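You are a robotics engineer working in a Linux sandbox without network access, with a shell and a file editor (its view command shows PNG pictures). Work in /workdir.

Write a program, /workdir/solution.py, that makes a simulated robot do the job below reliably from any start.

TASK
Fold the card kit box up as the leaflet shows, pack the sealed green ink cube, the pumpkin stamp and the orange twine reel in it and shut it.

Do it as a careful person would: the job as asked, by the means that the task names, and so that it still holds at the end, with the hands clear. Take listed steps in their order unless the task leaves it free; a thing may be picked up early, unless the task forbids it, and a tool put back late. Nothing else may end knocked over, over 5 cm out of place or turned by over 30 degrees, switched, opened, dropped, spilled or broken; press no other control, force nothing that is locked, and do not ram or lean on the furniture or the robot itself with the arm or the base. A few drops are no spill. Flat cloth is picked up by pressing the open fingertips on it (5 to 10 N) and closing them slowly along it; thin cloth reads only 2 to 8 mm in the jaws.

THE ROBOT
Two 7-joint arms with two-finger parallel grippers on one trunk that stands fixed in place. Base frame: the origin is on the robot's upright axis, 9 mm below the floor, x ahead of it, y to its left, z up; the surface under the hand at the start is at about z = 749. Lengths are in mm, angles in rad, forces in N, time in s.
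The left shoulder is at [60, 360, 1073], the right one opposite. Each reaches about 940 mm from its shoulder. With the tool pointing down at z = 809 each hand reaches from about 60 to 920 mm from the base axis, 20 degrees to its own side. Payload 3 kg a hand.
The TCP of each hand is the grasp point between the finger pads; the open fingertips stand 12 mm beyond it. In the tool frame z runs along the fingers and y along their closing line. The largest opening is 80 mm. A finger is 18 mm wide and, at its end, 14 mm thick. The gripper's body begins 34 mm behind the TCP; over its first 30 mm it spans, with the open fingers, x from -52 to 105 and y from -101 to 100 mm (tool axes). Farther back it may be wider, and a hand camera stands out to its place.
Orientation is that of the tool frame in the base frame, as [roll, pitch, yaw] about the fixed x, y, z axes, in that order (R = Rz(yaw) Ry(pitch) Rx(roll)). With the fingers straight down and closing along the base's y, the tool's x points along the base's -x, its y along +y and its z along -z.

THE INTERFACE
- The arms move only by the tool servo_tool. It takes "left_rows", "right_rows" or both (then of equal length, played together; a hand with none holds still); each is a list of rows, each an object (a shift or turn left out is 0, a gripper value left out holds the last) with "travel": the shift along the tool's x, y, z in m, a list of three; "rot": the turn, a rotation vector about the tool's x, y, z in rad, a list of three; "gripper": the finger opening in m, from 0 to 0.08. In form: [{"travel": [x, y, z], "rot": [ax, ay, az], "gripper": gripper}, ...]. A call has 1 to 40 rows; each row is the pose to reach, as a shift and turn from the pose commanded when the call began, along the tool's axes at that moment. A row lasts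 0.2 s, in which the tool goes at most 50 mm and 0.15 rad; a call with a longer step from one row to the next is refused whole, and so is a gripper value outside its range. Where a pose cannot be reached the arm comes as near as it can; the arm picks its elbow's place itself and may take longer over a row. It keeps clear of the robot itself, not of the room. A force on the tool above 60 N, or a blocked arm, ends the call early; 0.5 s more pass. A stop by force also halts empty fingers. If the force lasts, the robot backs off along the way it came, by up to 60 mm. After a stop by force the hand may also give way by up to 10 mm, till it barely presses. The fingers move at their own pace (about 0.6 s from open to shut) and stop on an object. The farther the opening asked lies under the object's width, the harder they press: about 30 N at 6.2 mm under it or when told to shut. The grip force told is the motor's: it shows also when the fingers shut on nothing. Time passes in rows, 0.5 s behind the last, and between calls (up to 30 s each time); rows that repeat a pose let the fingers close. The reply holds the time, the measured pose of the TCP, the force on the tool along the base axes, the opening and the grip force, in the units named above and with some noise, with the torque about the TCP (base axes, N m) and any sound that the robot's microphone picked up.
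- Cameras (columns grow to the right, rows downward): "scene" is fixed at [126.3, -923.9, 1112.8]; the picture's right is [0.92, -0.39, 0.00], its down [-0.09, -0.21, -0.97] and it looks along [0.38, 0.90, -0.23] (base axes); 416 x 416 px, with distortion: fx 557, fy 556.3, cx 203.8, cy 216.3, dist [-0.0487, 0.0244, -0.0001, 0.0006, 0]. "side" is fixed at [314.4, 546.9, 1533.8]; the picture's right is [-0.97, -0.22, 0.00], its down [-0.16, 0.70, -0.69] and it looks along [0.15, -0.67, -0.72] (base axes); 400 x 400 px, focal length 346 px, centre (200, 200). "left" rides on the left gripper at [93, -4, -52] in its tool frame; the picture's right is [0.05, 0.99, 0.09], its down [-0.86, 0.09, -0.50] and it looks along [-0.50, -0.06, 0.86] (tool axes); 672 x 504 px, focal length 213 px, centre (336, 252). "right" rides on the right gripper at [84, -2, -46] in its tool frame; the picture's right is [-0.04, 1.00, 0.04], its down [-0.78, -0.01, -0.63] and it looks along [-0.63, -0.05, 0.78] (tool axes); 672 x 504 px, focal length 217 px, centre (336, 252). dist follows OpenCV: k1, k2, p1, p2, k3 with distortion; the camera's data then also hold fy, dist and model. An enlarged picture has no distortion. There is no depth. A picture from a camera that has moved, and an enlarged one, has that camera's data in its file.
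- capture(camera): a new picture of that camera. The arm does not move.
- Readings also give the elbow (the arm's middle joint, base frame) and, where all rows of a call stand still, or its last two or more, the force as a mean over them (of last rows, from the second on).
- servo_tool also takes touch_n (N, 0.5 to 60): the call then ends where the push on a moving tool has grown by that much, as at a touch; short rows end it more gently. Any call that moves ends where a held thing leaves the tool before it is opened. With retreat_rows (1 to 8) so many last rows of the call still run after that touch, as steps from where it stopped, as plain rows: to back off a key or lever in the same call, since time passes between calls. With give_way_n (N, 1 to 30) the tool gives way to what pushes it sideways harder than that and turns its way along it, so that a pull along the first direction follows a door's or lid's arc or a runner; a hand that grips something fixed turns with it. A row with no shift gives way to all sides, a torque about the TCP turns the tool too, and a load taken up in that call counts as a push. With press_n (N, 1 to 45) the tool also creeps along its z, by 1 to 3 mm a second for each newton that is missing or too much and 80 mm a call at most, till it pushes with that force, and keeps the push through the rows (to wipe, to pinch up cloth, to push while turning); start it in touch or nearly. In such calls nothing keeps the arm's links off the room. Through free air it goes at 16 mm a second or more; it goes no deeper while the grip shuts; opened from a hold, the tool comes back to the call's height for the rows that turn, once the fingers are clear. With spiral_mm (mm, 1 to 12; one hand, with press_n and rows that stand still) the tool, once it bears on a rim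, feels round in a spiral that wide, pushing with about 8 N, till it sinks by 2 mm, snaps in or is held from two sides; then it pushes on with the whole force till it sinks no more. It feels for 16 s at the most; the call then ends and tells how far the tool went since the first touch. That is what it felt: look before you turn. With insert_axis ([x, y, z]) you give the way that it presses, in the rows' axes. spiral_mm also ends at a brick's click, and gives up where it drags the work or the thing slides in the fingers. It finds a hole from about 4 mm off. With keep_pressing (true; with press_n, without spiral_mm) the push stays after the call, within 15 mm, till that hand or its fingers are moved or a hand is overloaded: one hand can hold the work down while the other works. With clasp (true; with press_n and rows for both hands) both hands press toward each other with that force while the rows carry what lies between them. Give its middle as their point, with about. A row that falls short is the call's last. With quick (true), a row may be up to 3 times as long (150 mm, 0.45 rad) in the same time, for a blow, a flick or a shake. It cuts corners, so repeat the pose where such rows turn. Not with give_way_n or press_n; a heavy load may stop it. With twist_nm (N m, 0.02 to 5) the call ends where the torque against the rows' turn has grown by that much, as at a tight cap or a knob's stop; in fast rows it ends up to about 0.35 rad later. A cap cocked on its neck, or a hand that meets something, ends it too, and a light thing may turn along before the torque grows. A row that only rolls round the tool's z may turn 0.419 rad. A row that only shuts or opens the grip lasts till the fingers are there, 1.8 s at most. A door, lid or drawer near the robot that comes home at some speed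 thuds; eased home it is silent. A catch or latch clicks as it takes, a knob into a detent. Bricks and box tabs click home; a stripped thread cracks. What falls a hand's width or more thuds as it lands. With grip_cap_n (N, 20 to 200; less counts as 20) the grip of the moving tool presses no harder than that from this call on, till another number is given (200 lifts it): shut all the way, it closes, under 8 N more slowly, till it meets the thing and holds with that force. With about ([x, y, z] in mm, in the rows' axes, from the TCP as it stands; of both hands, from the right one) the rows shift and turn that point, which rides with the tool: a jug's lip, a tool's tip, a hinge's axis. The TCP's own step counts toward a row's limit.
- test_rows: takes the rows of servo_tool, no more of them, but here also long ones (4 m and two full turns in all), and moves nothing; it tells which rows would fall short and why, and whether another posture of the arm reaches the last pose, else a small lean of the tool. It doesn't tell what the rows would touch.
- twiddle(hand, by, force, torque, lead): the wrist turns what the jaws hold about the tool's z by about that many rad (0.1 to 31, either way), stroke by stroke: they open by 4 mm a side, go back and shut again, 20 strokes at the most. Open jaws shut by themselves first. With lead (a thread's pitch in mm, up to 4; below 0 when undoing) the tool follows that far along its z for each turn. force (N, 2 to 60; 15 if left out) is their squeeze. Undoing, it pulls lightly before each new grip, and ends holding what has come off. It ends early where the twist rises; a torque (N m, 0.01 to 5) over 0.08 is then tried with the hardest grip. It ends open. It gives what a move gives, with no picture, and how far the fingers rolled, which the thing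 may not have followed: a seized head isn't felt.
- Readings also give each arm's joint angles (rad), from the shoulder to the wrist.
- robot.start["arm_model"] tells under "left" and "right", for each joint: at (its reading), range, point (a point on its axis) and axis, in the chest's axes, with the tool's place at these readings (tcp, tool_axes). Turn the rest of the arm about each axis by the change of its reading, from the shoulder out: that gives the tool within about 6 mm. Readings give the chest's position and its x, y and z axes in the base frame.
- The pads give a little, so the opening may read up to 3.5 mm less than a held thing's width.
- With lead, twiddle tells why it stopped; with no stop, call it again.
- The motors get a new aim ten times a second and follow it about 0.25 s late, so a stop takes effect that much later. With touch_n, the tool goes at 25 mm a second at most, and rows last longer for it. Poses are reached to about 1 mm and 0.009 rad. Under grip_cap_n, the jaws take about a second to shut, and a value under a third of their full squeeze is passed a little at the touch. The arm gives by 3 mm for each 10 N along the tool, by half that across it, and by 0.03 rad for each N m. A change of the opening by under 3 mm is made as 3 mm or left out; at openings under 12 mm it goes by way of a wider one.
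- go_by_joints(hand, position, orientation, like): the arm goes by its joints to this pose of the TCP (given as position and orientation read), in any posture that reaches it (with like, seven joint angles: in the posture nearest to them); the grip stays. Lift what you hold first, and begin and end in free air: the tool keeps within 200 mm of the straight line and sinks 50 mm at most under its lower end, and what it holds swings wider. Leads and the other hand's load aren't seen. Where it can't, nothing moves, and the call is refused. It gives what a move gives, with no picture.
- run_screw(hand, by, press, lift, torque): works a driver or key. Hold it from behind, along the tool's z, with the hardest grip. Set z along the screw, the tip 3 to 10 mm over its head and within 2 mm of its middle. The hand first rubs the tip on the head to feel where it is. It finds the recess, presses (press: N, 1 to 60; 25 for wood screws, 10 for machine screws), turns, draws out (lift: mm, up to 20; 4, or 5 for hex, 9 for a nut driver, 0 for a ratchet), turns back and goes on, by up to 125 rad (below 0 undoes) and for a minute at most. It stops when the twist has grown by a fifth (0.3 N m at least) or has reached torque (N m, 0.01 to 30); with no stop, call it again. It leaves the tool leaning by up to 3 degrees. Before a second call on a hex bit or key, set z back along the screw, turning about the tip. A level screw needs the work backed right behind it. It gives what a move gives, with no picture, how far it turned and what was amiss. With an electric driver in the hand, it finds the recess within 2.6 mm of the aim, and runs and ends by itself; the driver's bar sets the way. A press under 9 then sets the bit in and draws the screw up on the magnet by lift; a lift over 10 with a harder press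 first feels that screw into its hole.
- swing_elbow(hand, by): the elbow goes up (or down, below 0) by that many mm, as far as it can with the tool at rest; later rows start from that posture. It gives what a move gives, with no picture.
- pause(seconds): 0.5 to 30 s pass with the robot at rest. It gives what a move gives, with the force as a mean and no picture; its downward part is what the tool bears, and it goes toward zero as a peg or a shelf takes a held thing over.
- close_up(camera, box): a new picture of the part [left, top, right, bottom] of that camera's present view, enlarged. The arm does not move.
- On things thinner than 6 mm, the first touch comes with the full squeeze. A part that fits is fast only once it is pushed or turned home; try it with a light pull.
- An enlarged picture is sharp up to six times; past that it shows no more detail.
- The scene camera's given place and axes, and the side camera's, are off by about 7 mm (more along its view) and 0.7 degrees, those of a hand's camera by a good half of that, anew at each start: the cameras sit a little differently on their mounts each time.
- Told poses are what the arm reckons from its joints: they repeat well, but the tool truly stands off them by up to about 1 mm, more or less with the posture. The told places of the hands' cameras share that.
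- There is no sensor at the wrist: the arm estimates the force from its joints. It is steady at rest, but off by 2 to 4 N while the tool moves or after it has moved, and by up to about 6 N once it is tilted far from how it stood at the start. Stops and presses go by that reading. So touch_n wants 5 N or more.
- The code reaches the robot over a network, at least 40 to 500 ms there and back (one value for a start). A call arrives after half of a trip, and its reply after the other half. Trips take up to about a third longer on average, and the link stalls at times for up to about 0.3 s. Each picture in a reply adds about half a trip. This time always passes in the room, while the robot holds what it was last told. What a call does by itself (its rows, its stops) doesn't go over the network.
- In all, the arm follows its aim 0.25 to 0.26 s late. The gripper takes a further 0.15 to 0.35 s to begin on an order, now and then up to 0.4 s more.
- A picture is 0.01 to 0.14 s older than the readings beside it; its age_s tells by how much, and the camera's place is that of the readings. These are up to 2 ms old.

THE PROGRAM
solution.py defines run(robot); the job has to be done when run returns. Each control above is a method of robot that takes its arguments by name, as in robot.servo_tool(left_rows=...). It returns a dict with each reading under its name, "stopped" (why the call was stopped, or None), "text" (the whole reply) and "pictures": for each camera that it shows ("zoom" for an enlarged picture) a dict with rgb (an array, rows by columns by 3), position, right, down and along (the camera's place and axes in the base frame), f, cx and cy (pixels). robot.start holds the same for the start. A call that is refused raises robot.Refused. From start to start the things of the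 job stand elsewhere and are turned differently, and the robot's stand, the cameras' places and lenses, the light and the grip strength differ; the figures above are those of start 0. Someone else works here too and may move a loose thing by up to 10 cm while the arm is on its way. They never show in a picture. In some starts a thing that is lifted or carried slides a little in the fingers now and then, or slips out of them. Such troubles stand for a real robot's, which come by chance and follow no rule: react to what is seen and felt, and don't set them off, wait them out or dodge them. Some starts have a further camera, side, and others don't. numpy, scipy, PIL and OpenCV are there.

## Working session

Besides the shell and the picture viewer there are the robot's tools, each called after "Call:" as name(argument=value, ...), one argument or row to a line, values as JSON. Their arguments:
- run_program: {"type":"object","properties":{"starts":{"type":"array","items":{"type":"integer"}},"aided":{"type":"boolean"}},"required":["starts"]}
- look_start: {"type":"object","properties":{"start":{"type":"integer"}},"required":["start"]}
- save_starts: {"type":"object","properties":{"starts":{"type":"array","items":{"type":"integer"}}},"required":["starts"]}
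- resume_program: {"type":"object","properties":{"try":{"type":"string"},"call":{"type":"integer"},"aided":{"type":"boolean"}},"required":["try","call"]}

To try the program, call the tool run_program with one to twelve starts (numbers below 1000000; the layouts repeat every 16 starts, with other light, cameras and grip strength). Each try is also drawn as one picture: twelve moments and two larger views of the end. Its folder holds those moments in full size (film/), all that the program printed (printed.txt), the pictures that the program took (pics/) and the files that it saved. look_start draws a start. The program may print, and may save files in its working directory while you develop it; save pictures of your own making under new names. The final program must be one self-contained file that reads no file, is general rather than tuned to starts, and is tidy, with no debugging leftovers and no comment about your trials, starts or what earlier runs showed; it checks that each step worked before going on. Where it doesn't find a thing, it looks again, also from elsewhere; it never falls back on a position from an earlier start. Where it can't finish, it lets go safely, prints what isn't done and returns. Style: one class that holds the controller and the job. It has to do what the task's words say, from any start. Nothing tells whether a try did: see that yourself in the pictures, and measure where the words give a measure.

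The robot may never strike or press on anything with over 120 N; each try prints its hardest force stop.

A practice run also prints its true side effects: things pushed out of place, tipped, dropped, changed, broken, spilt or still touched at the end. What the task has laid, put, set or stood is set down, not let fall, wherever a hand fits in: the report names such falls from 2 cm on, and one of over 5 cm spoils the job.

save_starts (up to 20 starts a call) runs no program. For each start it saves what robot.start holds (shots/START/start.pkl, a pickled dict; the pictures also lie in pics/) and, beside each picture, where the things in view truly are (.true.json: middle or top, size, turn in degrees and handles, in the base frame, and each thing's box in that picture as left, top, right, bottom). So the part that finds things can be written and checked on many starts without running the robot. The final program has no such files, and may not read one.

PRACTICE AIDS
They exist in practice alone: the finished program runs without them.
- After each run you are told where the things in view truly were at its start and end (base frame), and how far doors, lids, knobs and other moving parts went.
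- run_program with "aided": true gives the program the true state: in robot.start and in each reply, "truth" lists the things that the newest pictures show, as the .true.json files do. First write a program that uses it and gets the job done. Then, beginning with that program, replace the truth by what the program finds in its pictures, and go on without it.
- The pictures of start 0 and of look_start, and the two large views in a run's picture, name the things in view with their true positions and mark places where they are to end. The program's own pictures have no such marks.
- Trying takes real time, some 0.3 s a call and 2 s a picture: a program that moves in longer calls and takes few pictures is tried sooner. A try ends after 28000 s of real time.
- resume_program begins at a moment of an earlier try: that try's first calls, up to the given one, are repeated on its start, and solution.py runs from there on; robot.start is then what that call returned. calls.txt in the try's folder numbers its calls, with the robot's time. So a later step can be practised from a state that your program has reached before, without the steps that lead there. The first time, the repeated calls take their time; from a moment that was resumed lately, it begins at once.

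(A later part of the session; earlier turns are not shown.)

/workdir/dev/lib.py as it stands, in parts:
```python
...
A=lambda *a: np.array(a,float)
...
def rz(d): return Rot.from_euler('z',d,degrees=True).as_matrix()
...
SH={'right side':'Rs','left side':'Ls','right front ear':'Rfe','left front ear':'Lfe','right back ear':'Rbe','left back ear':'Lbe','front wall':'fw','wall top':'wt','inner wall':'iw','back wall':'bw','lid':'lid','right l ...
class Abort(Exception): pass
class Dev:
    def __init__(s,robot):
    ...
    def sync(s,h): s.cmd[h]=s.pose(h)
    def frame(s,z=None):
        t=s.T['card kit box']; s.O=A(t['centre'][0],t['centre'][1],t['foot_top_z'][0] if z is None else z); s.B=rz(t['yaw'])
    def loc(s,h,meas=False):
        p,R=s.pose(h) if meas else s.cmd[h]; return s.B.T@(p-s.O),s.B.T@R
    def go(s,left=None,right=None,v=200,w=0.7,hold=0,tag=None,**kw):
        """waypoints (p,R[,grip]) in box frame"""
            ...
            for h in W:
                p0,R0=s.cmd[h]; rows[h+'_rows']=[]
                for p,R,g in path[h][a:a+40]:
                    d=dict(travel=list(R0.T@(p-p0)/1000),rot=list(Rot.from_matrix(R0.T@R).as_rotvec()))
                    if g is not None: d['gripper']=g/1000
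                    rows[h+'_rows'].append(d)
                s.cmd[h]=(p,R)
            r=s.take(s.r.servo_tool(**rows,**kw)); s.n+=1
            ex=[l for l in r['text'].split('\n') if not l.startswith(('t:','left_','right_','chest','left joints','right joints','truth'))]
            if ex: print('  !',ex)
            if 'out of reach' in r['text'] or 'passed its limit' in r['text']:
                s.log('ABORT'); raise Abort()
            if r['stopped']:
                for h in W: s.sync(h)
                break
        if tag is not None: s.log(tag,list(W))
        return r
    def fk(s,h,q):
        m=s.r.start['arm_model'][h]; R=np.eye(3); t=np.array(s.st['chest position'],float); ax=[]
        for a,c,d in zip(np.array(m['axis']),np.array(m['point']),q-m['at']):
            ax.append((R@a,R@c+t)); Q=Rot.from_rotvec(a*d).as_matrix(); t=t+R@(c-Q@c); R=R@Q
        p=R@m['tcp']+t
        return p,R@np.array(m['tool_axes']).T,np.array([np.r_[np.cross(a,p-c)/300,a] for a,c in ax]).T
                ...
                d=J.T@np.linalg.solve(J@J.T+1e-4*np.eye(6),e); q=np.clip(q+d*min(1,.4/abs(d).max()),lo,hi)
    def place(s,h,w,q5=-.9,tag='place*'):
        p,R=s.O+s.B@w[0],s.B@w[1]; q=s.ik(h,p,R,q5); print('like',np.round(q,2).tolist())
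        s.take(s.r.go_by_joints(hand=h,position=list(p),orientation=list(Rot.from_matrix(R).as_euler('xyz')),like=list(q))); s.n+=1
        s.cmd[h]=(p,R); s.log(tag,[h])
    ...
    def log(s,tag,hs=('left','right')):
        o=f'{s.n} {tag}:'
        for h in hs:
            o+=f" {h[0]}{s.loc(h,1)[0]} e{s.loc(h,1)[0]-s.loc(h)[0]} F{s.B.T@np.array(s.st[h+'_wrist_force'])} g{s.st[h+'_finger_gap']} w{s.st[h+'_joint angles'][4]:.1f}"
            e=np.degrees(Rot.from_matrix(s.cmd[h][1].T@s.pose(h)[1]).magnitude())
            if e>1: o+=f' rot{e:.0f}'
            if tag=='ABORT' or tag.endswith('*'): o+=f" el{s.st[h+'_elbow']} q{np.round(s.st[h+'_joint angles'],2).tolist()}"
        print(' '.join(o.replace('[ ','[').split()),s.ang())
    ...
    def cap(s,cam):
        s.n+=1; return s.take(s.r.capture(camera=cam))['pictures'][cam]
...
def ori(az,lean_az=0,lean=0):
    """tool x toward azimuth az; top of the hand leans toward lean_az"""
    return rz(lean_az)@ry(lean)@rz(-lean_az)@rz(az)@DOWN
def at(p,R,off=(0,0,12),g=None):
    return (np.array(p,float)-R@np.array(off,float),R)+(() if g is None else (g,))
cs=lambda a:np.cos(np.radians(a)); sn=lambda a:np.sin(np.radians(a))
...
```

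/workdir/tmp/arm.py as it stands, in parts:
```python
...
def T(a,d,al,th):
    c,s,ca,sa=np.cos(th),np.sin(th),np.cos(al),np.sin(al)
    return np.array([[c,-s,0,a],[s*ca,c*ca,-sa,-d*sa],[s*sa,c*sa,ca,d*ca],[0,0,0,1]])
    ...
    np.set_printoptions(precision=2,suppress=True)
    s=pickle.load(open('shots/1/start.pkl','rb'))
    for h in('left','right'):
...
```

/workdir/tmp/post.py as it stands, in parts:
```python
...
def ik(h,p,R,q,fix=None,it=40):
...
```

```bash
cd /workdir
cat > dev/job.py <<'E'
class Job(Dev):
    END={'left':1,'right':-1}
    def upright(s,h,lean=12): e=s.END[h]; return ori(90*e,90*e,lean)
    def F(s,h): return s.B.T@np.array(s.st[h+'_wrist_force'])
    def mv(s,h,w,**k): return s.go(**{h:w},**k)
    def shift(s,h,d,g=None):
        p,R=s.loc(h); return (p+np.array(d,float),R)+(() if g is None else (g,))
    def posture(s,h):
        if not -1.5<s.st[h+'_joint angles'][4]<-.6: s.place(h,s.loc(h),tag='posture')
    def hold(s,h,v=42,N=24):
        R=s.upright(h); e=s.END[h]
        s.mv(h,[at((0,e*(v+15),75),R,g=70),at((0,e*v,12),R)],v=200); f0=s.F(h)[2]
        s.mv(h,[at((0,e*v,-2),R)],v=40)
        f=s.F(h)[2]-f0
        if abs(f-N)>5: s.mv(h,s.shift(h,(0,0,np.clip((f-N)*.3,-4,4))),v=40)
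        s.log('hold',[h])
    def unhold(s,h):
        e=s.END[h]; s.mv(h,[s.shift(h,(0,0,20)),at((0,e*55,75),s.upright(h)),at((0,e*90,90),s.upright(h))],v=200)
    def side(s,h,k):
        e=s.END[h]; az=0 if k>0 else 180
        R=ori(90*e,az,3.5); v=45*e
        P=lambda u,z,g=70: at((k*u,v,z),R,(0,g/2*k*e,12),g)
        arc=lambda r,dz,aa:[P(76.5+r*cs(a),dz+r*sn(a)) for a in aa]
        s.mv(h,[P(124,60),P(124,8)],v=240)
        s.mv(h,[P(124,-1)],v=30,tag='touch')
        p,_=s.loc(h,1); z0=(p+R@A(0,35*k*e,12))[2]+.5; print('z0',z0)
        s.mv(h,[P(123,z0),P(111,z0)],v=50,tag='pre')
        s.mv(h,arc(34.5,z0,(10,20,30)),v=35,hold=2,tag='p1')
        s.mv(h,[P(122,16),P(123,z0+.5)],v=100,tag='rest')
        s.mv(h,[P(114,z0+.5)]+arc(37,z0-3,(20,32,45,60))+[P(80,29,50),P(65,28,50)],v=70,hold=8,tag='p2')
        s.mv(h,[P(100,32,50),P(102,70,50)],v=200,tag='rel')
    def ear(s,h,k):
        e=s.END[h]; R=s.upright(h,10)
        P=lambda u,v,z: at((k*u,e*v,z),R,g=0)
        s.mv(h,[P(125,92,75)],v=240); s.posture(h)
        s.mv(h,[P(125,92,22)],v=240,tag='at')
        s.mv(h,[P(95,100,22),P(70,97,25),P(52,80,30),P(49,63.5,30)],v=80,hold=8,tag='ear')
        s.mv(h,[P(40,100,35),P(40,105,75)],v=200,tag='rel')
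    def drag(s,du,dv):
        R=ori(90)
        s.place('left',at((0,87,60),R))
        s.go(left=at((0,87,8),R,g=80),v=200)
        s.go(left=at((0,87,-1),R),v=30)
        s.go(left=at((du,87+dv,-1),R),v=100,hold=1)
        s.go(left=at((du,87+dv,100),R),v=200)
    def sides(s):
        s.hold('left'); s.side('right',-1)
        s.hold('right'); s.unhold('left'); s.side('left',1)
    def ears(s):
        s.ear('left',1); s.ear('left',-1); s.posture('left')
        s.hold('left'); s.unhold('right')
        s.ear('right',1); s.ear('right',-1)
    def look(s):
        s.cap('left');s.cap('right'); s.log('look',[])
E
cat > dev/run.py <<'E'
def main(d):
    d.frame(735.3)
    d.drag(88,0); d.look(); d.frame(735.3)
    d.place('right',at((0,-90,100),d.upright('right')))
    d.look()
    d.sides()
    d.ears()
    d.look()
E
sh dev/mk
```

```text
(no output)
```

Call:
run_program(
  starts=[1],
  aided=true,
)

```text
start 1: the program ran to its end; ended at 7 s after 6 calls; force stops 1, the hardest at 61 N; side effects: kit box back is still touched; picture: runs/018_start1/film.png
truly, at the start (base frame, mm): card kit box middle [438.0, 200.0, 737.0], turned 0.0 degrees; sealed green ink cube middle [403.0, -104.0, 750.0], turned -125.0 degrees; card kit box inside top [438.0, 202.0, 738.0], turned 0.0 degrees; pumpkin stamp middle [492.0, -105.0, 751.0], turned 155.0 degrees; orange twine reel middle [568.0, -84.0, 752.0], turned -177.0 degrees; card kit box right side middle [535.0, 199.0, 737.0], turned to 0.0 degrees (shut 90.0, open 0.0); card kit box right back ear middle [535.0, 286.0, 737.0], turned to 0.0 degrees (shut 90.0, open 0.0); card kit box right front ear middle [535.0, 111.0, 737.0], turned to -0.0 degrees (shut 90.0, open 0.0); kit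 box leaflet middle [839.0, 225.0, 868.0], turned -72.0 degrees; kit goods tray middle [489.0, -88.0, 741.0], turned -98.0 degrees; card kit box back wall middle [438.0, 287.0, 737.0], turned to -0.0 degrees (shut 90.0, open 0.0); card kit box front wall middle [438.0, 113.0, 737.0], turned to -0.0 degrees (shut 90.0, open 0.0); card kit box right lid wing middle [526.0, 371.0, 737.0], turned to 0.0 degrees (shut 90.0, open 0.0); card kit box wall top middle [438.0, 89.0, 737.0], turned to -0.0 degrees (shut 90.0, open 0.0); card kit box inner wall middle [437.0, 65.0, 737.0], turned to 0.0 degrees (shut 90.0, open 0.0); card kit box lid middle [439.0, 369.0, 737.0], turned to -0.0 degrees (shut 90.0, open 0.0)
truly, at the end (base frame, mm): card kit box middle [442.0, 199.0, 737.0], turned 0.0 degrees; sealed green ink cube middle [403.0, -104.0, 750.0], turned -125.0 degrees; card kit box inside top [442.0, 201.0, 738.0], turned 0.0 degrees; pumpkin stamp middle [492.0, -105.0, 751.0], turned 155.0 degrees; orange twine reel middle [568.0, -84.0, 752.0], turned -177.0 degrees; card kit box back wall middle [443.0, 286.0, 737.0], turned to -0.0 degrees (shut 90.0, open 0.0); card kit box lid middle [443.0, 368.0, 737.0], turned to 0.1 degrees (shut 90.0, open 0.0); card kit box right back ear middle [540.0, 285.0, 737.0], turned to 0.1 degrees (shut 90.0, open 0.0); card kit box left back ear middle [346.0, 286.0, 737.0], turned to 0.0 degrees (shut 90.0, open 0.0); card kit box right lid wing middle [530.0, 370.0, 737.0], turned to 0.0 degrees (shut 90.0, open 0.0); card kit box left lid wing middle [356.0, 372.0, 737.0], turned to 0.0 degrees (shut 90.0, open 0.0); card kit box right side middle [539.0, 199.0, 737.0], turned to 0.0 degrees (shut 90.0, open 0.0);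 card kit box left side middle [345.0, 200.0, 737.0], turned to 0.0 degrees (shut 90.0, open 0.0); card kit box lid flap middle [444.0, 446.0, 737.0], turned to -0.0 degrees (shut 90.0, open 0.0); card kit box front wall middle [442.0, 112.0, 737.0], turned to 0.0 degrees (shut 90.0, open 0.0); card kit box right front ear middle [538.0, 110.0, 737.0], turned to -0.0 degrees (shut 90.0, open 0.0)
truly, parts that move: card kit box right side turns from 90 (shut) to 0 (open) degrees: 0 at the start, 0 to 0 on the way, 0 at the end; card kit box right back ear turns from 90 (shut) to 0 (open) degrees: 0 at the start, 0 to 0.1 on the way, 0.1 at the end; card kit box right front ear turns from 90 (shut) to 0 (open) degrees: -0 at the start, -0 to -0 on the way, -0 at the end; card kit box back wall turns from 90 (shut) to 0 (open) degrees: -0 at the start, -0 to -0 on the way, -0 at the end; card kit box front wall turns from 90 (shut) to 0 (open) degrees: -0 at the start, -0 to -0 on the way, 0 at the end; card kit box right lid wing turns from 90 (shut) to 0 (open) degrees: 0 at the start, 0 to 0 on the way, 0 at the end; card kit box wall top turns from 90 (shut) to 0 (open) degrees: -0 at the start, -0 to -0 on the way, -0 at the end; card kit box inner wall turns from 90 (shut) to 0 (open) degrees: 0 at the start, 0 to 0 on the way, 0 at the end
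like [-0.97, 0.36, 0.97, 2.69, -0.9, 0.38, -0.74]
1 place*: l[-0.2 86.9 72.1] e[-0.2 -0.1 0.1] F[1.6 -0.6 1.5] g80.0 w-0.9 el[204.1, 443.0, 1354.1] q[-0.94, 0.34, 0.95, 2.7, -0.86, 0.37, -0.77] | box[438, 200, 737],0,0
  ! ['stops so far: 1, the hardest at 61 N', 'stopped in row 2 (left hand): the force on the tool passed its limit at 61 N (the readings are from after the stop); the commanded pose is now the measured one']
4 ABORT: l[9.8 86.9 15.1] e[-78.2 -0.1 4.1] F[-1.3 0.2 2.2] g80.0 w-1.2 el[261.1, 456.9, 1310.9] q[-0.67, 0.53, 0.62, 2.57, -1.18, 0.32, -0.53] r[182.8 -461. 280.5] e[0.1 -0.2 -0.1] F[-1.2 -0.3 -0.3] g80.0 w-0.0 el[179.0, -342.0, 1377.0] q[0.1, 0.12, 0.08, 2.06, -0.01, 0.96, 0.18] | Rbe=0 lid=0 box[442, 199, 737],0,0
6 look: |
```

```bash
cd /workdir && cat > tmp/comp.py <<'E'
import sys; sys.path[:0]=['tmp','dev']
from post import *
from scipy.optimize import nnls
np.set_printoptions(precision=2,suppress=True)
D=[('right',(438.6,155.7,752),ori(270,270,12),-1.0,(-2.5,-6,20),(.6,.2,9.2)),
('right',(438.6,155.7,752),ori(270,270,12),-.27,(-5.1,-5.9,19.8),(.1,.7,9.1)),
('left',(527,244.7,750),ori(90,0,3.5),-1.1,(-2.1,1.9,6.8),(-.7,-.3,1.5)),
('left',(517,244.7,750),ori(90,0,3.5),-1.1,(10.6,2.2,1.8),(2.8,1.8,.9)),
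('left',(513,244.7,768),ori(90,0,3.5),-1.1,(9.3,3.3,-.1),(3.2,2.2,.9)),
('left',(347,244.7,750),ori(90,180,3.5),-1.7,(1.3,-1.4,13.2),(-.9,-.2,1.6)),
('left',(354,244.7,750),ori(90,180,3.5),-1.5,(-13.4,1.1,10.2),(-7.1,0,-.4)),
('left',(354,244.7,750),ori(90,180,3.5),-1.1,(-8.9,-1.2,14.2),(-6.9,0,-.7)),
('left',(439,244.7,752),ori(90,90,12),.5,(-4.9,-.8,19.1),(1,.4,5.7)),
('left',(439,244.7,752),ori(90,90,12),.5,(-6.1,.4,23.6),(1.3,-1,8.5))]
def jac(h,p,R,q5):
    q,e=ik(h,A(*p),R,[0,.7,.6,2.2,q5,.4,-.6],(4,q5)); p0=fk(h,q)[-1][:3,3]
    return np.array([(fk(h,q+1e-4*np.eye(7)[i])[-1][:3,3]-p0)/1e-4/1000 for i in range(7)]).T
K=A(600,600,600,600,250,150,50);M=[];y=[]
for h,p,R,q5,F,e in D:
    J=jac(h,p,R,q5); C=J@np.diag(1/K)@J.T*1000; print(e,C@F,F,np.linalg.solve(C,e)); M.append(J*(J.T@F)*1000); y+=e
c,r=nnls(np.vstack(M),y); print(1/np.maximum(c,1e-6),r); print((np.vstack(M)@c).reshape(-1,3))
E
python3 tmp/comp.py
```

```text
(0.6, 0.2, 9.2) [ 4.86  6.94 12.08] (-2.5, -6, 20) [-22.38 -39.54  46.73]
(0.1, 0.7, 9.1) [ 4.2   7.84 12.77] (-5.1, -5.9, 19.8) [-20.78 -30.5   39.3 ]
(-0.7, -0.3, 1.5) [1.19 0.54 1.26] (-2.1, 1.9, 6.8) [-9.66  3.63 16.39]
(2.8, 1.8, 0.9) [8.92 3.28 4.07] (10.6, 2.2, 1.8) [ 4.21  0.98 -1.36]
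(3.2, 2.2, 0.9) [7.09 4.5  2.54] (9.3, 3.3, -0.1) [ 5.27  1.14 -2.19]
(-0.9, -0.2, 1.6) [ 3.58 -2.52  2.95] (1.3, -1.4, 13.2) [-7.71  5.98 21.33]
(-7.1, 0, -0.4) [-7.79 -1.37 -0.77] (-13.4, 1.1, 10.2) [-14.1    4.5   16.33]
(-6.9, 0, -0.7) [-2.8  -3.3   1.07] (-8.9, -1.2, 14.2) [-15.65   4.2   20.03]
(1, 0.4, 5.7) [ 3.73 -1.89  3.82] (-4.9, -0.8, 19.1) [-26.77   9.04  57.77]
(1.3, -1, 8.5) [ 4.78 -1.37  4.66] (-6.1, 0.4, 23.6) [-38.97  10.91  84.53]
[   2424.65     697.04    1108.92 1000000.        35.92 1000000.   1000000.  ] 10.306556460408954
[[ 2.21  2.79  7.13]
 [ 2.23  3.68  8.56]
 [ 0.61  0.23  0.89]
 [ 1.91  1.84  1.3 ]
 [ 1.68  2.27  0.57]
 [ 1.93 -0.22  1.54]
 [-8.49  0.82 -0.67]
 [-3.02 -2.3   0.72]
 [ 2.27 -1.24  2.85]
 [ 2.84 -0.93  3.46]]
```

```bash
cd /workdir
cat > dev/run.py <<'E'
def main(d):
    def trial(h,az,du,dv,z,v,lean=0,tw=0,**k):
        d.frame(735.3); R=ori(az,0,lean); v0=87 if h=='left' else 0
        try:
            d.mv(h,[at((0,v0,40),R,g=80),at((0,v0,8),R)],v=200)
            d.mv(h,at((0,v0,z),R),v=30,tag='down')
            d.mv(h,at((du/5,v0+dv/5,z),rz(tw/5)@R),v=v,tag='a',**k)
            if k: d.sync(h); z=d.loc(h)[0][2]-12
            d.mv(h,at((du,v0+dv,z),rz(tw)@R),v=v,tag='b',**k)
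        except Abort: pass
        d.sync(h); d.mv(h,d.shift(h,(0,0,30)))
    d.frame(735.3)
    d.place('left',at((0,87,60),ori(90)))
    trial('left',90,40,0,1,25)
    trial('left',90,-40,0,1,60)
    trial('left',90,40,0,1,40,press_n=6)
    trial('left',90,0,60,1,60,tw=25)
    trial('left',90,-25,-55,1,60,tw=-25)
    d.go(left=at((0,250,100),ori(90)))
    d.place('right',at((0,0,60),ori(270)))
    trial('right',270,50,0,0,60)
E
sh dev/mk
```

```text
(no output)
```

Call:
run_program(
  starts=[1],
  aided=true,
)

```text
start 1: the program ran to its end; ended at 46 s after 33 calls; force stops 1, the hardest at 60 N; side effects: none; picture: runs/019_start1/film.png
truly, at the start (base frame, mm): card kit box middle [438.0, 200.0, 737.0], turned 0.0 degrees; sealed green ink cube middle [403.0, -104.0, 750.0], turned -125.0 degrees; card kit box inside top [438.0, 202.0, 738.0], turned 0.0 degrees; pumpkin stamp middle [492.0, -105.0, 751.0], turned 155.0 degrees; orange twine reel middle [568.0, -84.0, 752.0], turned -177.0 degrees; card kit box right side middle [535.0, 199.0, 737.0], turned to 0.0 degrees (shut 90.0, open 0.0); card kit box right back ear middle [535.0, 286.0, 737.0], turned to 0.0 degrees (shut 90.0, open 0.0); card kit box right front ear middle [535.0, 111.0, 737.0], turned to -0.0 degrees (shut 90.0, open 0.0); kit box leaflet middle [839.0, 225.0, 868.0], turned -72.0 degrees; kit goods tray middle [489.0, -88.0, 741.0], turned -98.0 degrees; card kit box back wall middle [438.0, 287.0, 737.0], turned to -0.0 degrees (shut 90.0, open 0.0); card kit box front wall middle [438.0, 113.0, 737.0], turned to -0.0 degrees (shut 90.0, open 0.0); card kit box right lid wing middle [526.0, 371.0, 737.0], turned to 0.0 degrees (shut 90.0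, open 0.0); card kit box wall top middle [438.0, 89.0, 737.0], turned to -0.0 degrees (shut 90.0, open 0.0); card kit box inner wall middle [437.0, 65.0, 737.0], turned to 0.0 degrees (shut 90.0, open 0.0); card kit box lid middle [439.0, 369.0, 737.0], turned to -0.0 degrees (shut 90.0, open 0.0)
truly, at the end (base frame, mm): card kit box middle [467.0, 195.0, 737.0], turned -1.0 degrees; sealed green ink cube middle [403.0, -104.0, 750.0], turned -125.0 degrees; card kit box inside top [467.0, 197.0, 738.0], turned -1.0 degrees; pumpkin stamp middle [492.0, -105.0, 751.0], turned 155.0 degrees; orange twine reel middle [568.0, -84.0, 752.0], turned -177.0 degrees; card kit box right side middle [564.0, 193.0, 737.0], turned to 0.1 degrees (shut 90.0, open 0.0); card kit box front wall middle [465.0, 108.0, 737.0], turned to 0.0 degrees (shut 90.0, open 0.0); card kit box back wall middle [469.0, 283.0, 737.0], turned to -0.0 degrees (shut 90.0, open 0.0); card kit box wall top middle [464.0, 84.0, 737.0], turned to 0.0 degrees (shut 90.0, open 0.0); card kit box left side middle [370.0, 198.0, 737.0], turned to 0.1 degrees (shut 90.0, open 0.0); card kit box right front ear middle [562.0, 104.0, 737.0], turned to 0.0 degrees (shut 90.0, open 0.0); card kit box right back ear middle [566.0, 280.0, 737.0], turned to 0.1 degrees (shut 90.0, open 0.0); card kit box inner wall middle [464.0, 61.0, 737.0], turned to 0.0 degrees (shut 90.0, open 0.0); card kit box lid flap middle [473.0, 442.0, 737.0], turned to 0.0 degrees (shut 90.0, open 0.0); card kit box left front ear middle [368.0, 109.0, 737.0], turned to -0.0 degrees (shut 90.0, open 0.0); card kit box left back ear middle [372.0, 284.0, 737.0], turned to 0.2 degrees (shut 90.0, open 0.0)
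truly, parts that move: card kit box right side turns from 90 (shut) to 0 (open) degrees: 0 at the start, 0 to 0.1 on the way, 0.1 at the end; card kit box right back ear turns from 90 (shut) to 0 (open) degrees: 0 at the start, 0 to 0.1 on the way, 0.1 at the end; card kit box right front ear turns from 90 (shut) to 0 (open) degrees: -0 at the start, -0 to -0 on the way, 0 at the end; card kit box back wall turns from 90 (shut) to 0 (open) degrees: -0 at the start, -0 to -0 on the way, -0 at the end; card kit box front wall turns from 90 (shut) to 0 (open) degrees: -0 at the start, -0 to -0 on the way, 0 at the end; card kit box right lid wing turns from 90 (shut) to 0 (open) degrees: 0 at the start, 0 to 0 on the way, 0 at the end; card kit box wall top turns from 90 (shut) to 0 (open) degrees: -0 at the start, -0 to -0 on the way, 0 at the end; card kit box inner wall turns from 90 (shut) to 0 (open) degrees: 0 at the start, 0 to 0 on the way, 0 at the end
0. 2.1] F[-2.2 0.6 7.2] g80.0 w-1.2 | box[442, 200, 737],0,0
5 b: l[40.3 87.2 15.3] e[0.3 0.2 2.3] F[-2.6 -0.8 6.8] g79.6 w-1.1 | box[457, 199, 737],-1,0
8 down: l[-0.5 86.8 15.2] e[-0.5 -0.2 2.2] F[-1.3 0.6 14.6] g80.0 w-1.2 | lid=0
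9 a: l[-5.4 86.6 15.1] e[2.6 -0.4 2.1] F[4.9 0.4 11.1] g79.6 w-1.2 | lid=0 box[454, 199, 737],-1,0
10 b: l[-38. 86.3 15.4] e[2. -0.7 2.4] F[7.3 -0.7 17.3] g79.2 w-1.3 | Rbe=0 Lbe=0 box[429, 199, 737],0,0
13 down: l[-2.1 87.6 15. ] e[-2.1 0.6 2. ] F[-3.1 1.4 24.4] g80.0 w-1.2 | lid=0
14 a: l[4. 87.5 15. ] e[-4. 0.5 2. ] F[-5.9 0.1 11.9] g79.6 w-1.2 | Rs=0 lid=0 box[432, 198, 737],0,0
15 b: l[41.8 87.4 15.4] e[1.8 0.4 0.4] F[-1.4 -1.3 2. ] g80.0 w-1.1 | Rs=0 Rbe=-0 box[439, 197, 737],-1,0
18 down: l[0.6 86.6 15.1] e[0.6 -0.4 2.1] F[0.8 1.3 8.9] g80.0 w-1.2 | 
19 a: l[-0.1 97.2 15.1] e[-0.1 -1.8 2.1] F[-0.8 -6.1 9.1] g80.0 w-1.2 | lid=0 box[444, 205, 737],2,0
20 b: l[-0.2 145.2 15.2] e[-0.2 -1.8 2.2] F[-0.6 -5. 11.8] g80.0 w-1.1 | Lw=0 box[464, 244, 737],15,0
23 down: l[0.5 88.3 15. ] e[0.5 1.3 2. ] F[-4.7 3.2 20.2] g80.0 w-1.1 | box[464, 245, 737],15,0
24 a: l[-2.4 79.3 15. ] e[2.6 3.3 2. ] F[4.9 9.4 19.3] g80.0 w-1.2 | box[458, 235, 737],11,0
  ! ['stops so far: 1, the hardest at 60 N', 'stopped in row 5 (left hand): the force on the tool passed its limit at 60 N (the readings are from after the stop); the commanded pose is now the measured one']
25 ABORT: l[-20.5 39.5 15.4] e[4.5 7.5 2.4] F[-0.4 -1. 0.4] g80.0 w-1.2 rot3 el[259.9, 449.9, 1315.0] q[-0.64, 0.52, 0.62, 2.6, -1.21, 0.31, -0.59] r[ 20.5 -529. 280.6] e[0. 0.1 0. ] F[-0.4 -0.3 -1.1] g80.0 w-0.0 el[179.2, -342.0, 1377.0] q[0.1, 0.12, 0.08, 2.06, -0.01, 0.96, 0.18] | Ls=0 Rbe=0 Lbe=0 box[433, 195, 737],-3,0
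  ! ['stops so far: 1, the hardest at 60 N']
  ! ['stops so far: 1, the hardest at 60 N']
like [0.39, 1.13, 0.85, 1.35, -0.9, 1.06, -0.44]
28 place*: r[-0.5 0.3 71.9] e[-0.5 0.3 -0.1] F[-1. -1.7 0.2] g80.0 w-0.9 el[318.0, -181.0, 1162.2] q[0.41, 1.11, 0.81, 1.35, -0.85, 1.04, -0.45] | 
  ! ['stops so far: 1, the hardest at 60 N']
  ! ['stops so far: 1, the hardest at 60 N']
30 down: r[-0.1 -0.1 15.6] e[-0.1 -0.1 3.6] F[-2.8 -3.2 9.4] g80.0 w-0.9 | 
  ! ['stops so far: 1, the hardest at 60 N']
31 a: r[8.6 1.4 15.3] e[-1.4 1.4 3.3] F[-5.1 0. 9.1] g80.0 w-0.9 | box[439, 196, 737],-3,0
  ! ['stops so far: 1, the hardest at 60 N']
32 b: r[48.9 1. 15.4] e[-1.1 1. 3.4] F[-4.1 -0.5 8.3] g80.0 w-0.9 | Rs=0 box[467, 196, 737],-1,0
  ! ['stops so far: 1, the hardest at 60 N']
```

```bash
cd /workdir
python3 - <<'E'
s=open('dev/job.py').read()
a=s.index("    def drag(s"); b=s.index("    def sides(s)")
s=s[:a]+'''    def drag(s,du,dv):
        R=ori(180)
        s.place('right',at((-140,50,60),R))
        s.go(right=at((-140,50,8),R,g=80),v=200)
        s.go(right=at((-140,50,1),R),v=30)
        s.go(right=at((-127+du,50,1),R),v=60,tag='pushed')
        s.go(right=[at((-135+du,50,1),R),at((-135+du,50,100),R)],v=200)
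'''+s[b:]
open('dev/job.py','w').write(s)
E
cat > dev/run.py <<'E'
def main(d):
    d.frame(735.3)
    d.place('left',at((80,220,150),ori(90)))
    d.drag(85,0); d.look(); d.frame(735.3)
    d.place('right',at((0,-90,100),d.upright('right')))
    d.look()
    d.sides()
    d.ears()
    d.look()
E
sh dev/mk
```

```text
(no output)
```

Call:
run_program(
  starts=[1],
  aided=true,
)

```text
start 1: the program ran to its end; ended at 96 s after 53 calls; force stops 0; side effects: kit box is still touched; picture: runs/020_start1/film.png
truly, at the start (base frame, mm): card kit box middle [438.0, 200.0, 737.0], turned 0.0 degrees; sealed green ink cube middle [403.0, -104.0, 750.0], turned -125.0 degrees; card kit box inside top [438.0, 202.0, 738.0], turned 0.0 degrees; pumpkin stamp middle [492.0, -105.0, 751.0], turned 155.0 degrees; orange twine reel middle [568.0, -84.0, 752.0], turned -177.0 degrees; card kit box right side middle [535.0, 199.0, 737.0], turned to 0.0 degrees (shut 90.0, open 0.0); card kit box right back ear middle [535.0, 286.0, 737.0], turned to 0.0 degrees (shut 90.0, open 0.0); card kit box right front ear middle [535.0, 111.0, 737.0], turned to -0.0 degrees (shut 90.0, open 0.0); kit box leaflet middle [839.0, 225.0, 868.0], turned -72.0 degrees; kit goods tray middle [489.0, -88.0, 741.0], turned -98.0 degrees; card kit box back wall middle [438.0, 287.0, 737.0], turned to -0.0 degrees (shut 90.0, open 0.0); card kit box front wall middle [438.0, 113.0, 737.0], turned to -0.0 degrees (shut 90.0, open 0.0); card kit box right lid wing middle [526.0, 371.0, 737.0], turned to 0.0 degrees (shut 90.0, open 0.0); card kit box wall top middle [438.0, 89.0, 737.0], turned to -0.0 degrees (shut 90.0, open 0.0); card kit box inner wall middle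 [437.0, 65.0, 737.0], turned to 0.0 degrees (shut 90.0, open 0.0); card kit box lid middle [439.0, 369.0, 737.0], turned to -0.0 degrees (shut 90.0, open 0.0)
truly, at the end (base frame, mm): card kit box middle [526.0, 205.0, 737.0], turned 2.0 degrees; sealed green ink cube middle [403.0, -104.0, 750.0], turned -125.0 degrees; card kit box inside top [526.0, 207.0, 738.0], turned 2.0 degrees; pumpkin stamp middle [492.0, -105.0, 751.0], turned 155.0 degrees; orange twine reel middle [568.0, -84.0, 752.0], turned -177.0 degrees; card kit box back wall middle [522.0, 293.0, 737.0], turned to 0.0 degrees (shut 90.0, open 0.0); card kit box right back ear middle [591.0, 282.0, 765.0], turned to 63.0 degrees (shut 90.0, open 0.0); card kit box wall top middle [530.0, 94.0, 737.0], turned to 0.0 degrees (shut 90.0, open 0.0); card kit box front wall middle [529.0, 118.0, 737.0], turned to 0.0 degrees (shut 90.0, open 0.0); card kit box right side middle [612.0, 209.0, 755.0], turned to 60.1 degrees (shut 90.0, open 0.0); card kit box inner wall middle [531.0, 71.0, 737.0], turned to 0.0 degrees (shut 90.0, open 0.0); card kit box left front ear middle [432.0, 113.0, 737.0], turned to 0.0 degrees (shut 90.0, open 0.0); card kit box left side middle [429.0, 201.0, 737.0], turned to 0.0 degrees (shut 90.0, open 0.0); card kit box left back ear middle [425.0, 288.0, 737.0], turned to 0.0 degrees (shut 90.0, open 0.0); card kit box lid middle [519.0, 375.0, 737.0], turned to -0.0 degrees (shut 90.0, open 0.0); card kit box right front ear middle [597.0, 130.0, 765.0], turned to 54.7 degrees (shut 90.0, open 0.0)
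truly, parts that move: card kit box right side turns from 90 (shut) to 0 (open) degrees: 0 at the start, 0 to 112.2 on the way, 60.1 at the end; card kit box right back ear turns from 90 (shut) to 0 (open) degrees: 0 at the start, 0 to 117.3 on the way, 63 at the end; card kit box right front ear turns from 90 (shut) to 0 (open) degrees: -0 at the start, -0 to 102.8 on the way, 54.7 at the end; card kit box back wall turns from 90 (shut) to 0 (open) degrees: -0 at the start, -0 to -0 on the way, 0 at the end; card kit box front wall turns from 90 (shut) to 0 (open) degrees: -0 at the start, -0 to -0 on the way, 0 at the end; card kit box right lid wing turns from 90 (shut) to 0 (open) degrees: 0 at the start, 0 to 0 on the way, 0 at the end; card kit box wall top turns from 90 (shut) to 0 (open) degrees: -0 at the start, -0 to -0 on the way, 0 at the end; card kit box inner wall turns from 90 (shut) to 0 (open) degrees: 0 at the start, 0 to 0 on the way, 0 at the end
, 1225.0] q[-0.09, 0.92, 0.95, 1.83, -0.86, 0.73, -0.34] | 
11 look: | 
14 hold: l[0.1 44.2 16.5] e[0.1 -0.3 8.4] F[-4.6 3.4 22. ] g69.8 w-1.2 | Ls=0 box[523, 203, 737],1,0
16 touch: r[-90.4 -45. 15.4] e[-0.6 -0. 2.3] F[-1.6 -1.7 4.9] g70.2 w-1.0 | box[524, 203, 737],1,0
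z0 1.7856835352176983
17 pre: r[-80.7 -45.3 16. ] e[-3.9 -0.3 0.1] F[-9.4 -4. 4.2] g71.0 w-1.0 | Ls=-0 box[525, 203, 737],1,0
18 p1: r[-72.4 -44.8 33.4] e[-0.2 0.2 0.2] F[-1. -1. -1.4] g69.8 w-1.0 | box[526, 203, 737],2,0
19 rest: r[-89.2 -45.1 17. ] e[-0.4 -0.1 0.6] F[-0.2 -1.2 -0.7] g69.8 w-1.0 | 
20 p2: r[-41.1 -45.1 41.3] e[-0.3 -0.1 -0.2] F[-1.3 -0.8 0.8] g49.9 w-1.0 | 
21 rel: r[-78.9 -45.3 83.3] e[-1.1 -0.3 -0.2] F[-1.1 -0.6 0.3] g49.9 w-0.9 | 
24 hold: r[-0.4 -44.9 16.6] e[-0.4 -0.4 9.4] F[-5.4 -10.4 20.5] g69.8 w-0.9 | 
27 touch: l[89. 45.2 15. ] e[-0.8 0.2 1.9] F[-4.9 2. 5.8] g69.4 w-1.1 | box[527, 204, 737],2,0
z0 1.3856835352176073
28 pre: l[80.9 47.9 16.6] e[4.2 2.9 1.1] F[12.6 1.6 -1.1] g71.4 w-1.1 | Rs=2 box[524, 205, 737],3,0
29 p1: l[76.3 47.5 34.4] e[4.2 2.5 1.7] F[11.7 3.5 -0.6] g71.4 w-1.0 rot1 | Rs=28
30 rest: l[87.9 44.5 16.4] e[-0.9 -0.5 0.4] F[-0.9 -1. 0. ] g69.8 w-1.0 | Rs=9
31 p2: l[41.6 44.8 43. ] e[0.8 -0.2 1.5] F[2.7 0.8 3. ] g49.9 w-1.0 | Rs=112
32 rel: l[77.4 45.1 84. ] e[-0.4 0.1 0.5] F[0.9 -0.4 -0.7] g49.9 w-0.9 | Rs=60
34 at: l[124.7 94.2 33.7] e[-0.3 0.2 -0.1] F[-0.5 -0.6 -0.3] g0.0 w-1.0 | 
35 ear: l[48.5 65.9 42.2] e[-0.5 0.3 0.4] F[-0.3 0.7 -0.2] g0.0 w-1.0 | Rs=68 Rbe=117 box[525, 205, 737],3,0
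36 rel: l[39.2 107. 86.7] e[-0.8 -0.1 -0.1] F[-0.4 1.1 -1. ] g0.0 w-0.9 | Rs=60 Rbe=63
38 at: l[-124.8 94. 33.9] e[0.2 -0.1 0.1] F[0.5 -0.7 -2.2] g0.0 w-1.3 | box[525, 206, 737],3,0
39 ear: l[-49.8 65.5 41.6] e[-0.8 -0.1 -0.2] F[0.2 -0.7 -0.4] g0.0 w-1.2 | 
40 rel: l[-40.4 107.2 86.7] e[-0.4 0.1 -0.1] F[-1.1 -0.7 -1.7] g0.0 w-1.0 | 
42 hold: l[-0.9 44.3 16.2] e[-0.9 -0.2 6.5] F[-5.2 -0.5 19.6] g69.4 w-1.1 | Rs=60
45 at: r[125.3 -94.3 33.6] e[0.3 -0.2 -0.2] F[-1.2 -1.1 -0.7] g0.0 w-0.8 | box[525, 206, 737],2,0
46 ear: r[49.4 -65.9 42.2] e[0.4 -0.3 0.4] F[-0.2 -2.9 0.8] g0.0 w-0.9 | Rs=68 Rfe=103
47 rel: r[ 39.7 -107.6 87.1] e[-0.3 -0.5 0.3] F[-1.3 -1.3 -1.1] g0.0 w-0.9 | Rs=60 Rfe=55 box[525, 205, 737],2,0
49 at: r[-124.9 -93.8 32.9] e[0.1 0.2 -0.9] F[-0.4 -0.3 1. ] g0.0 w-1.1 | 
50 ear: r[-48.8 -65.5 42.3] e[0.2 0.1 0.5] F[-1.2 -1.8 -0.6] g0.0 w-1.0 | box[526, 205, 737],2,0
51 rel: r[-39.9 -106.5 87.1] e[0.1 0.6 0.3] F[-0.7 -0.4 -0.7] g0.0 w-0.9 | 
53 look: |
```

```bash
cd /workdir
python3 - <<'E'
import pickle
m=pickle.load(open('shots/1/start.pkl','rb'))['arm_model']
s=open('dev/lib.py').read()
s=s.replace("s.r.start['arm_model']","ARM").replace("class Abort(","ARM="+repr(m)+"\nclass Abort(")
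s=s.replace("""not l.startswith(('t:',""","""not l.startswith(('stops so','t:',""").replace("; print('like',np.round(q,2).tolist())","").replace("tag='place*'","tag='place'")
open('dev/lib.py','w').write(s)
s=open('dev/job.py').read()
a=s.index("    def side(s"); b=s.index("    def ear(s")
s=s[:a]+'''    def side(s,h,k):
        e=s.END[h]; az=0 if k>0 else 180
        R=ori(90*e,az,1.2); v=36*e
        P=lambda u,z,g=70: at((k*u,v,z),R,(0,g/2*k*e,12),g)
        arc=lambda r,dz,aa:[P(76.5+r*cs(a),dz+r*sn(a)) for a in aa]
        s.mv(h,[P(124,60),P(124,8)],v=240)
        s.mv(h,[P(124,-1.5)],v=30,tag='touch')
        p,_=s.loc(h,1); z0=(p+R@A(0,35*k*e,12))[2]; print('z0',z0); g0=s.st[h+'_finger_gap']
        r=33.5
        for i in range(3):
            s.mv(h,[P(123,z0),P(76.5+r,z0)],v=50,tag='pre')
            f=k*s.F(h)[0]
            if f<12: r-=min(3,(14-f)/1.7); s.mv(h,P(76.5+r,z0),v=50,tag='more')
            s.mv(h,arc(r,z0,(10,20,28)),v=35,hold=0,tag='p1')
            ok=s.st[h+'_finger_gap']>g0+.6
            s.mv(h,[P(122,16),P(123,z0)],v=100,tag='rest')
            if ok: break
        s.mv(h,[P(114,z0)]+arc(37,z0-3,(20,32,45,60))+[P(80,29,50),P(65,28,50)],v=70,hold=8,tag='p2')
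        s.mv(h,[P(100,32,50),P(102,70,50)],v=200,tag='rel')
'''+s[b:]
s=s.replace("v=42,N=24","v=42,N=32").replace("s.mv(h,[at((0,e*v,-2),R)],v=40)","s.mv(h,[at((0,e*v,-5),R)],v=40)").replace("(f-N)*.3","(f-N)*.35").replace("abs(f-N)>5","abs(f-N)>4")
open('dev/job.py','w').write(s)
E
cat > dev/run.py <<'E'
def main(d):
    d.look(); d.frame(735.3)
    d.sides()
    d.ears()
    d.look()
E
sh dev/mk; sed -n 9,13p runs/020_start1/calls.txt | cut -c1-100
```

```text
9 18.0 s go_by_joints
10 18.2 s capture
11 18.7 s capture
12 21.1 s servo_tool
13 22.3 s servo_tool
```

Call:
resume_program(
  try="020_start1",
  call=9,
  aided=true,
)

```text
start 1: the program ran to its end; ended at 118 s after 61 calls; force stops 0; side effects: kit box is still touched; picture: runs/021_start1/film.png
truly, at the start (base frame, mm): card kit box middle [438.0, 200.0, 737.0], turned 0.0 degrees; sealed green ink cube middle [403.0, -104.0, 750.0], turned -125.0 degrees; card kit box inside top [438.0, 202.0, 738.0], turned 0.0 degrees; pumpkin stamp middle [492.0, -105.0, 751.0], turned 155.0 degrees; orange twine reel middle [568.0, -84.0, 752.0], turned -177.0 degrees; card kit box right side middle [535.0, 199.0, 737.0], turned to 0.0 degrees (shut 90.0, open 0.0); card kit box right back ear middle [535.0, 286.0, 737.0], turned to 0.0 degrees (shut 90.0, open 0.0); card kit box right front ear middle [535.0, 111.0, 737.0], turned to -0.0 degrees (shut 90.0, open 0.0); kit box leaflet middle [839.0, 225.0, 868.0], turned -72.0 degrees; kit goods tray middle [489.0, -88.0, 741.0], turned -98.0 degrees; card kit box back wall middle [438.0, 287.0, 737.0], turned to -0.0 degrees (shut 90.0, open 0.0); card kit box front wall middle [438.0, 113.0, 737.0], turned to -0.0 degrees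 (shut 90.0, open 0.0); card kit box right lid wing middle [526.0, 371.0, 737.0], turned to 0.0 degrees (shut 90.0, open 0.0); card kit box wall top middle [438.0, 89.0, 737.0], turned to -0.0 degrees (shut 90.0, open 0.0); card kit box inner wall middle [437.0, 65.0, 737.0], turned to 0.0 degrees (shut 90.0, open 0.0); card kit box lid middle [439.0, 369.0, 737.0], turned to -0.0 degrees (shut 90.0, open 0.0)
truly, at the end (base frame, mm): card kit box middle [528.0, 205.0, 737.0], turned 2.0 degrees; sealed green ink cube middle [403.0, -104.0, 750.0], turned -125.0 degrees; card kit box inside top [528.0, 207.0, 738.0], turned 2.0 degrees; pumpkin stamp middle [492.0, -105.0, 751.0], turned 155.0 degrees; orange twine reel middle [568.0, -84.0, 752.0], turned -177.0 degrees; card kit box back wall middle [525.0, 292.0, 737.0], turned to 0.0 degrees (shut 90.0, open 0.0); card kit box wall top middle [531.0, 94.0, 737.0], turned to 0.0 degrees (shut 90.0, open 0.0); card kit box front wall middle [530.0, 118.0, 737.0], turned to 0.0 degrees (shut 90.0, open 0.0); card kit box left front ear middle [433.0, 114.0, 739.0], turned to 0.0 degrees (shut 90.0, open 0.0); card kit box inner wall middle [532.0, 70.0, 737.0], turned to 0.0 degrees (shut 90.0, open 0.0); card kit box left side middle [431.0, 202.0, 739.0], turned to 4.8 degrees (shut 90.0, open 0.0); card kit box left back ear middle [429.0, 289.0, 739.0], turned to 0.0 degrees (shut 90.0, open 0.0); card kit box right side middle [625.0, 208.0, 737.0], turned to 0.0 degrees (shut 90.0, open 0.0); card kit box right back ear middle [622.0, 294.0, 737.0], turned to 0.0 degrees (shut 90.0, open 0.0); card kit box lid middle [523.0, 374.0, 737.0], turned to -0.0 degrees (shut 90.0, open 0.0); card kit box left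 lid wing middle [436.0, 374.0, 737.0], turned to 0.0 degrees (shut 90.0, open 0.0)
truly, parts that move: card kit box right side turns from 90 (shut) to 0 (open) degrees: 0 at the start, 0 to 0 on the way, 0 at the end; card kit box right back ear turns from 90 (shut) to 0 (open) degrees: 0 at the start, 0 to 0 on the way, 0 at the end; card kit box right front ear turns from 90 (shut) to 0 (open) degrees: -0 at the start, -0 to -0 on the way, 0 at the end; card kit box back wall turns from 90 (shut) to 0 (open) degrees: -0 at the start, -0 to -0 on the way, 0 at the end; card kit box front wall turns from 90 (shut) to 0 (open) degrees: -0 at the start, -0 to -0 on the way, 0 at the end; card kit box right lid wing turns from 90 (shut) to 0 (open) degrees: 0 at the start, 0 to 0 on the way, 0 at the end; card kit box wall top turns from 90 (shut) to 0 (open) degrees: -0 at the start, -0 to -0 on the way, 0 at the end; card kit box inner wall turns from 90 (shut) to 0 (open) degrees: 0 at the start, 0 to 0 on the way, 0 at the end
4.9] e[-0.3 -0.3 0.6] F[-0.2 -1.4 1. ] g69.8 w-1.0 | Ls=4
18 p2: r[-41. -36.5 41.4] e[-0.8 -0.5 0.9] F[-1.5 -0.6 0.2] g49.9 w-0.9 | Ls=5
19 rel: r[-76.9 -36.3 82. ] e[0.3 -0.3 -0.5] F[-0.4 -0.2 -0.7] g49.9 w-0.9 | box[526, 203, 737],2,0
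22 hold: r[ 1.3 -45.3 16.6] e[1.3 -0.8 13.9] F[-8.7 -12.5 28.9] g70.6 w-0.9 | 
25 touch: l[90.8 35.2 14.4] e[1.6 -0.8 3.2] F[0. 0.3 5.4] g69.8 w-1.1 | box[526, 205, 737],2,0
z0 1.6696471023844524
26 pre: l[76.8 35.7 15.9] e[1.6 -0.3 1.5] F[1.3 1.9 1.8] g70.2 w-1.1 | 
27 more: l[73.6 35.7 15.8] e[1.4 -0.3 1.4] F[2.1 -1. 2.4] g70.2 w-1.1 | 
28 p1: l[69.9 35.2 29.4] e[1.2 -0.8 0.7] F[-0.1 -1.2 -0.6] g69.8 w-1.1 | 
29 rest: l[89.8 35.3 15.4] e[1.6 -0.7 1. ] F[-0.8 -0.4 -0.7] g69.8 w-1.1 | 
30 pre: l[73.7 35.2 15.7] e[1.5 -0.8 1.3] F[1.7 0.1 0.5] g70.2 w-1.1 | 
31 more: l[70.8 36. 15.8] e[1.6 -0. 1.4] F[1.2 1.3 2. ] g70.2 w-1.1 | 
32 p1: l[67.1 35.3 27.7] e[1.1 -0.7 0.4] F[0.3 0.4 -1.7] g69.8 w-1.1 | 
33 rest: l[89.5 35.1 15. ] e[1.3 -0.9 0.6] F[-0.3 -0.2 -0.5] g69.8 w-1.1 | 
34 pre: l[70.8 35.4 16.1] e[1.6 -0.6 1.7] F[0.8 -0.9 0.6] g70.2 w-1.1 | 
35 more: l[67.9 35.7 16. ] e[1.7 -0.3 1.6] F[3.7 -1.5 2.6] g70.2 w-1.1 | 
36 p1: l[64.7 35.4 26.2] e[1.3 -0.6 0.3] F[-1.1 -1.7 -2.3] g69.8 w-1.1 | 
37 rest: l[90. 35.3 15.1] e[1.8 -0.7 0.7] F[-0.6 0.4 -1.1] g69.8 w-1.1 | 
38 p2: l[41.7 35.3 41.1] e[1.5 -0.7 0.6] F[0.3 0.8 0. ] g49.9 w-1.1 | 
39 rel: l[78.8 35.9 83.6] e[1.6 -0.1 1.1] F[1. -1.8 -1.4] g49.9 w-1.0 | 
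41 at: l[125.9 93.7 34. ] e[0.9 -0.4 0.2] F[-1.3 -1.6 0.3] g0.0 w-1.0 | 
42 ear: l[49.7 64.8 42.6] e[0.7 -0.7 0.8] F[0.3 0.6 -0.4] g0.0 w-1.0 | box[527, 206, 737],2,0
43 rel: l[40.9 107. 86.5] e[0.9 -0.1 -0.3] F[-2.3 -0.7 -1.8] g0.0 w-0.9 | 
45 at: l[-123.6 93.2 33.8] e[1.4 -0.9 -0. ] F[-0. -1.4 0. ] g0.0 w-1.3 | 
46 ear: l[-47.8 65.4 42.3] e[1.2 -0.1 0.5] F[0.3 0.2 -0.1] g0.0 w-1.1 | 
47 rel: l[-39.4 107. 86.4] e[0.6 -0.1 -0.4] F[1.4 -1.9 -0.6] g0.0 w-1.0 | 
50 hold: l[1. 43.9 16.3] e[1. -0.6 11.2] F[-8.2 2.7 30.8] g69.8 w-1.1 | 
53 at: r[124.6 -94.4 35.1] e[-0.4 -0.3 1.3] F[0.4 -2. 0.9] g0.0 w-0.8 | box[527, 205, 737],2,0
54 ear: r[49. -65.7 42.3] e[-0. -0.1 0.5] F[-0.2 -1.6 -0.3] g0.0 w-0.9 | box[528, 205, 737],2,0
55 rel: r[ 40. -108.1 87.4] e[0. -1. 0.6] F[-0.4 -1.2 -0.4] g0.0 w-0.9 | 
57 at: r[-124.9 -93.9 33.2] e[0.1 0.1 -0.6] F[-0.7 0.4 0. ] g0.0 w-1.1 | 
58 ear: r[-49.1 -66.2 42.1] e[-0.1 -0.6 0.3] F[-0.7 -2.1 0.1] g0.0 w-1.0 | 
59 rel: r[-40.1 -107.4 86.7] e[-0.1 -0.3 -0.1] F[0.6 -0.5 -1.2] g0.0 w-0.9 | 
61 look: |
```

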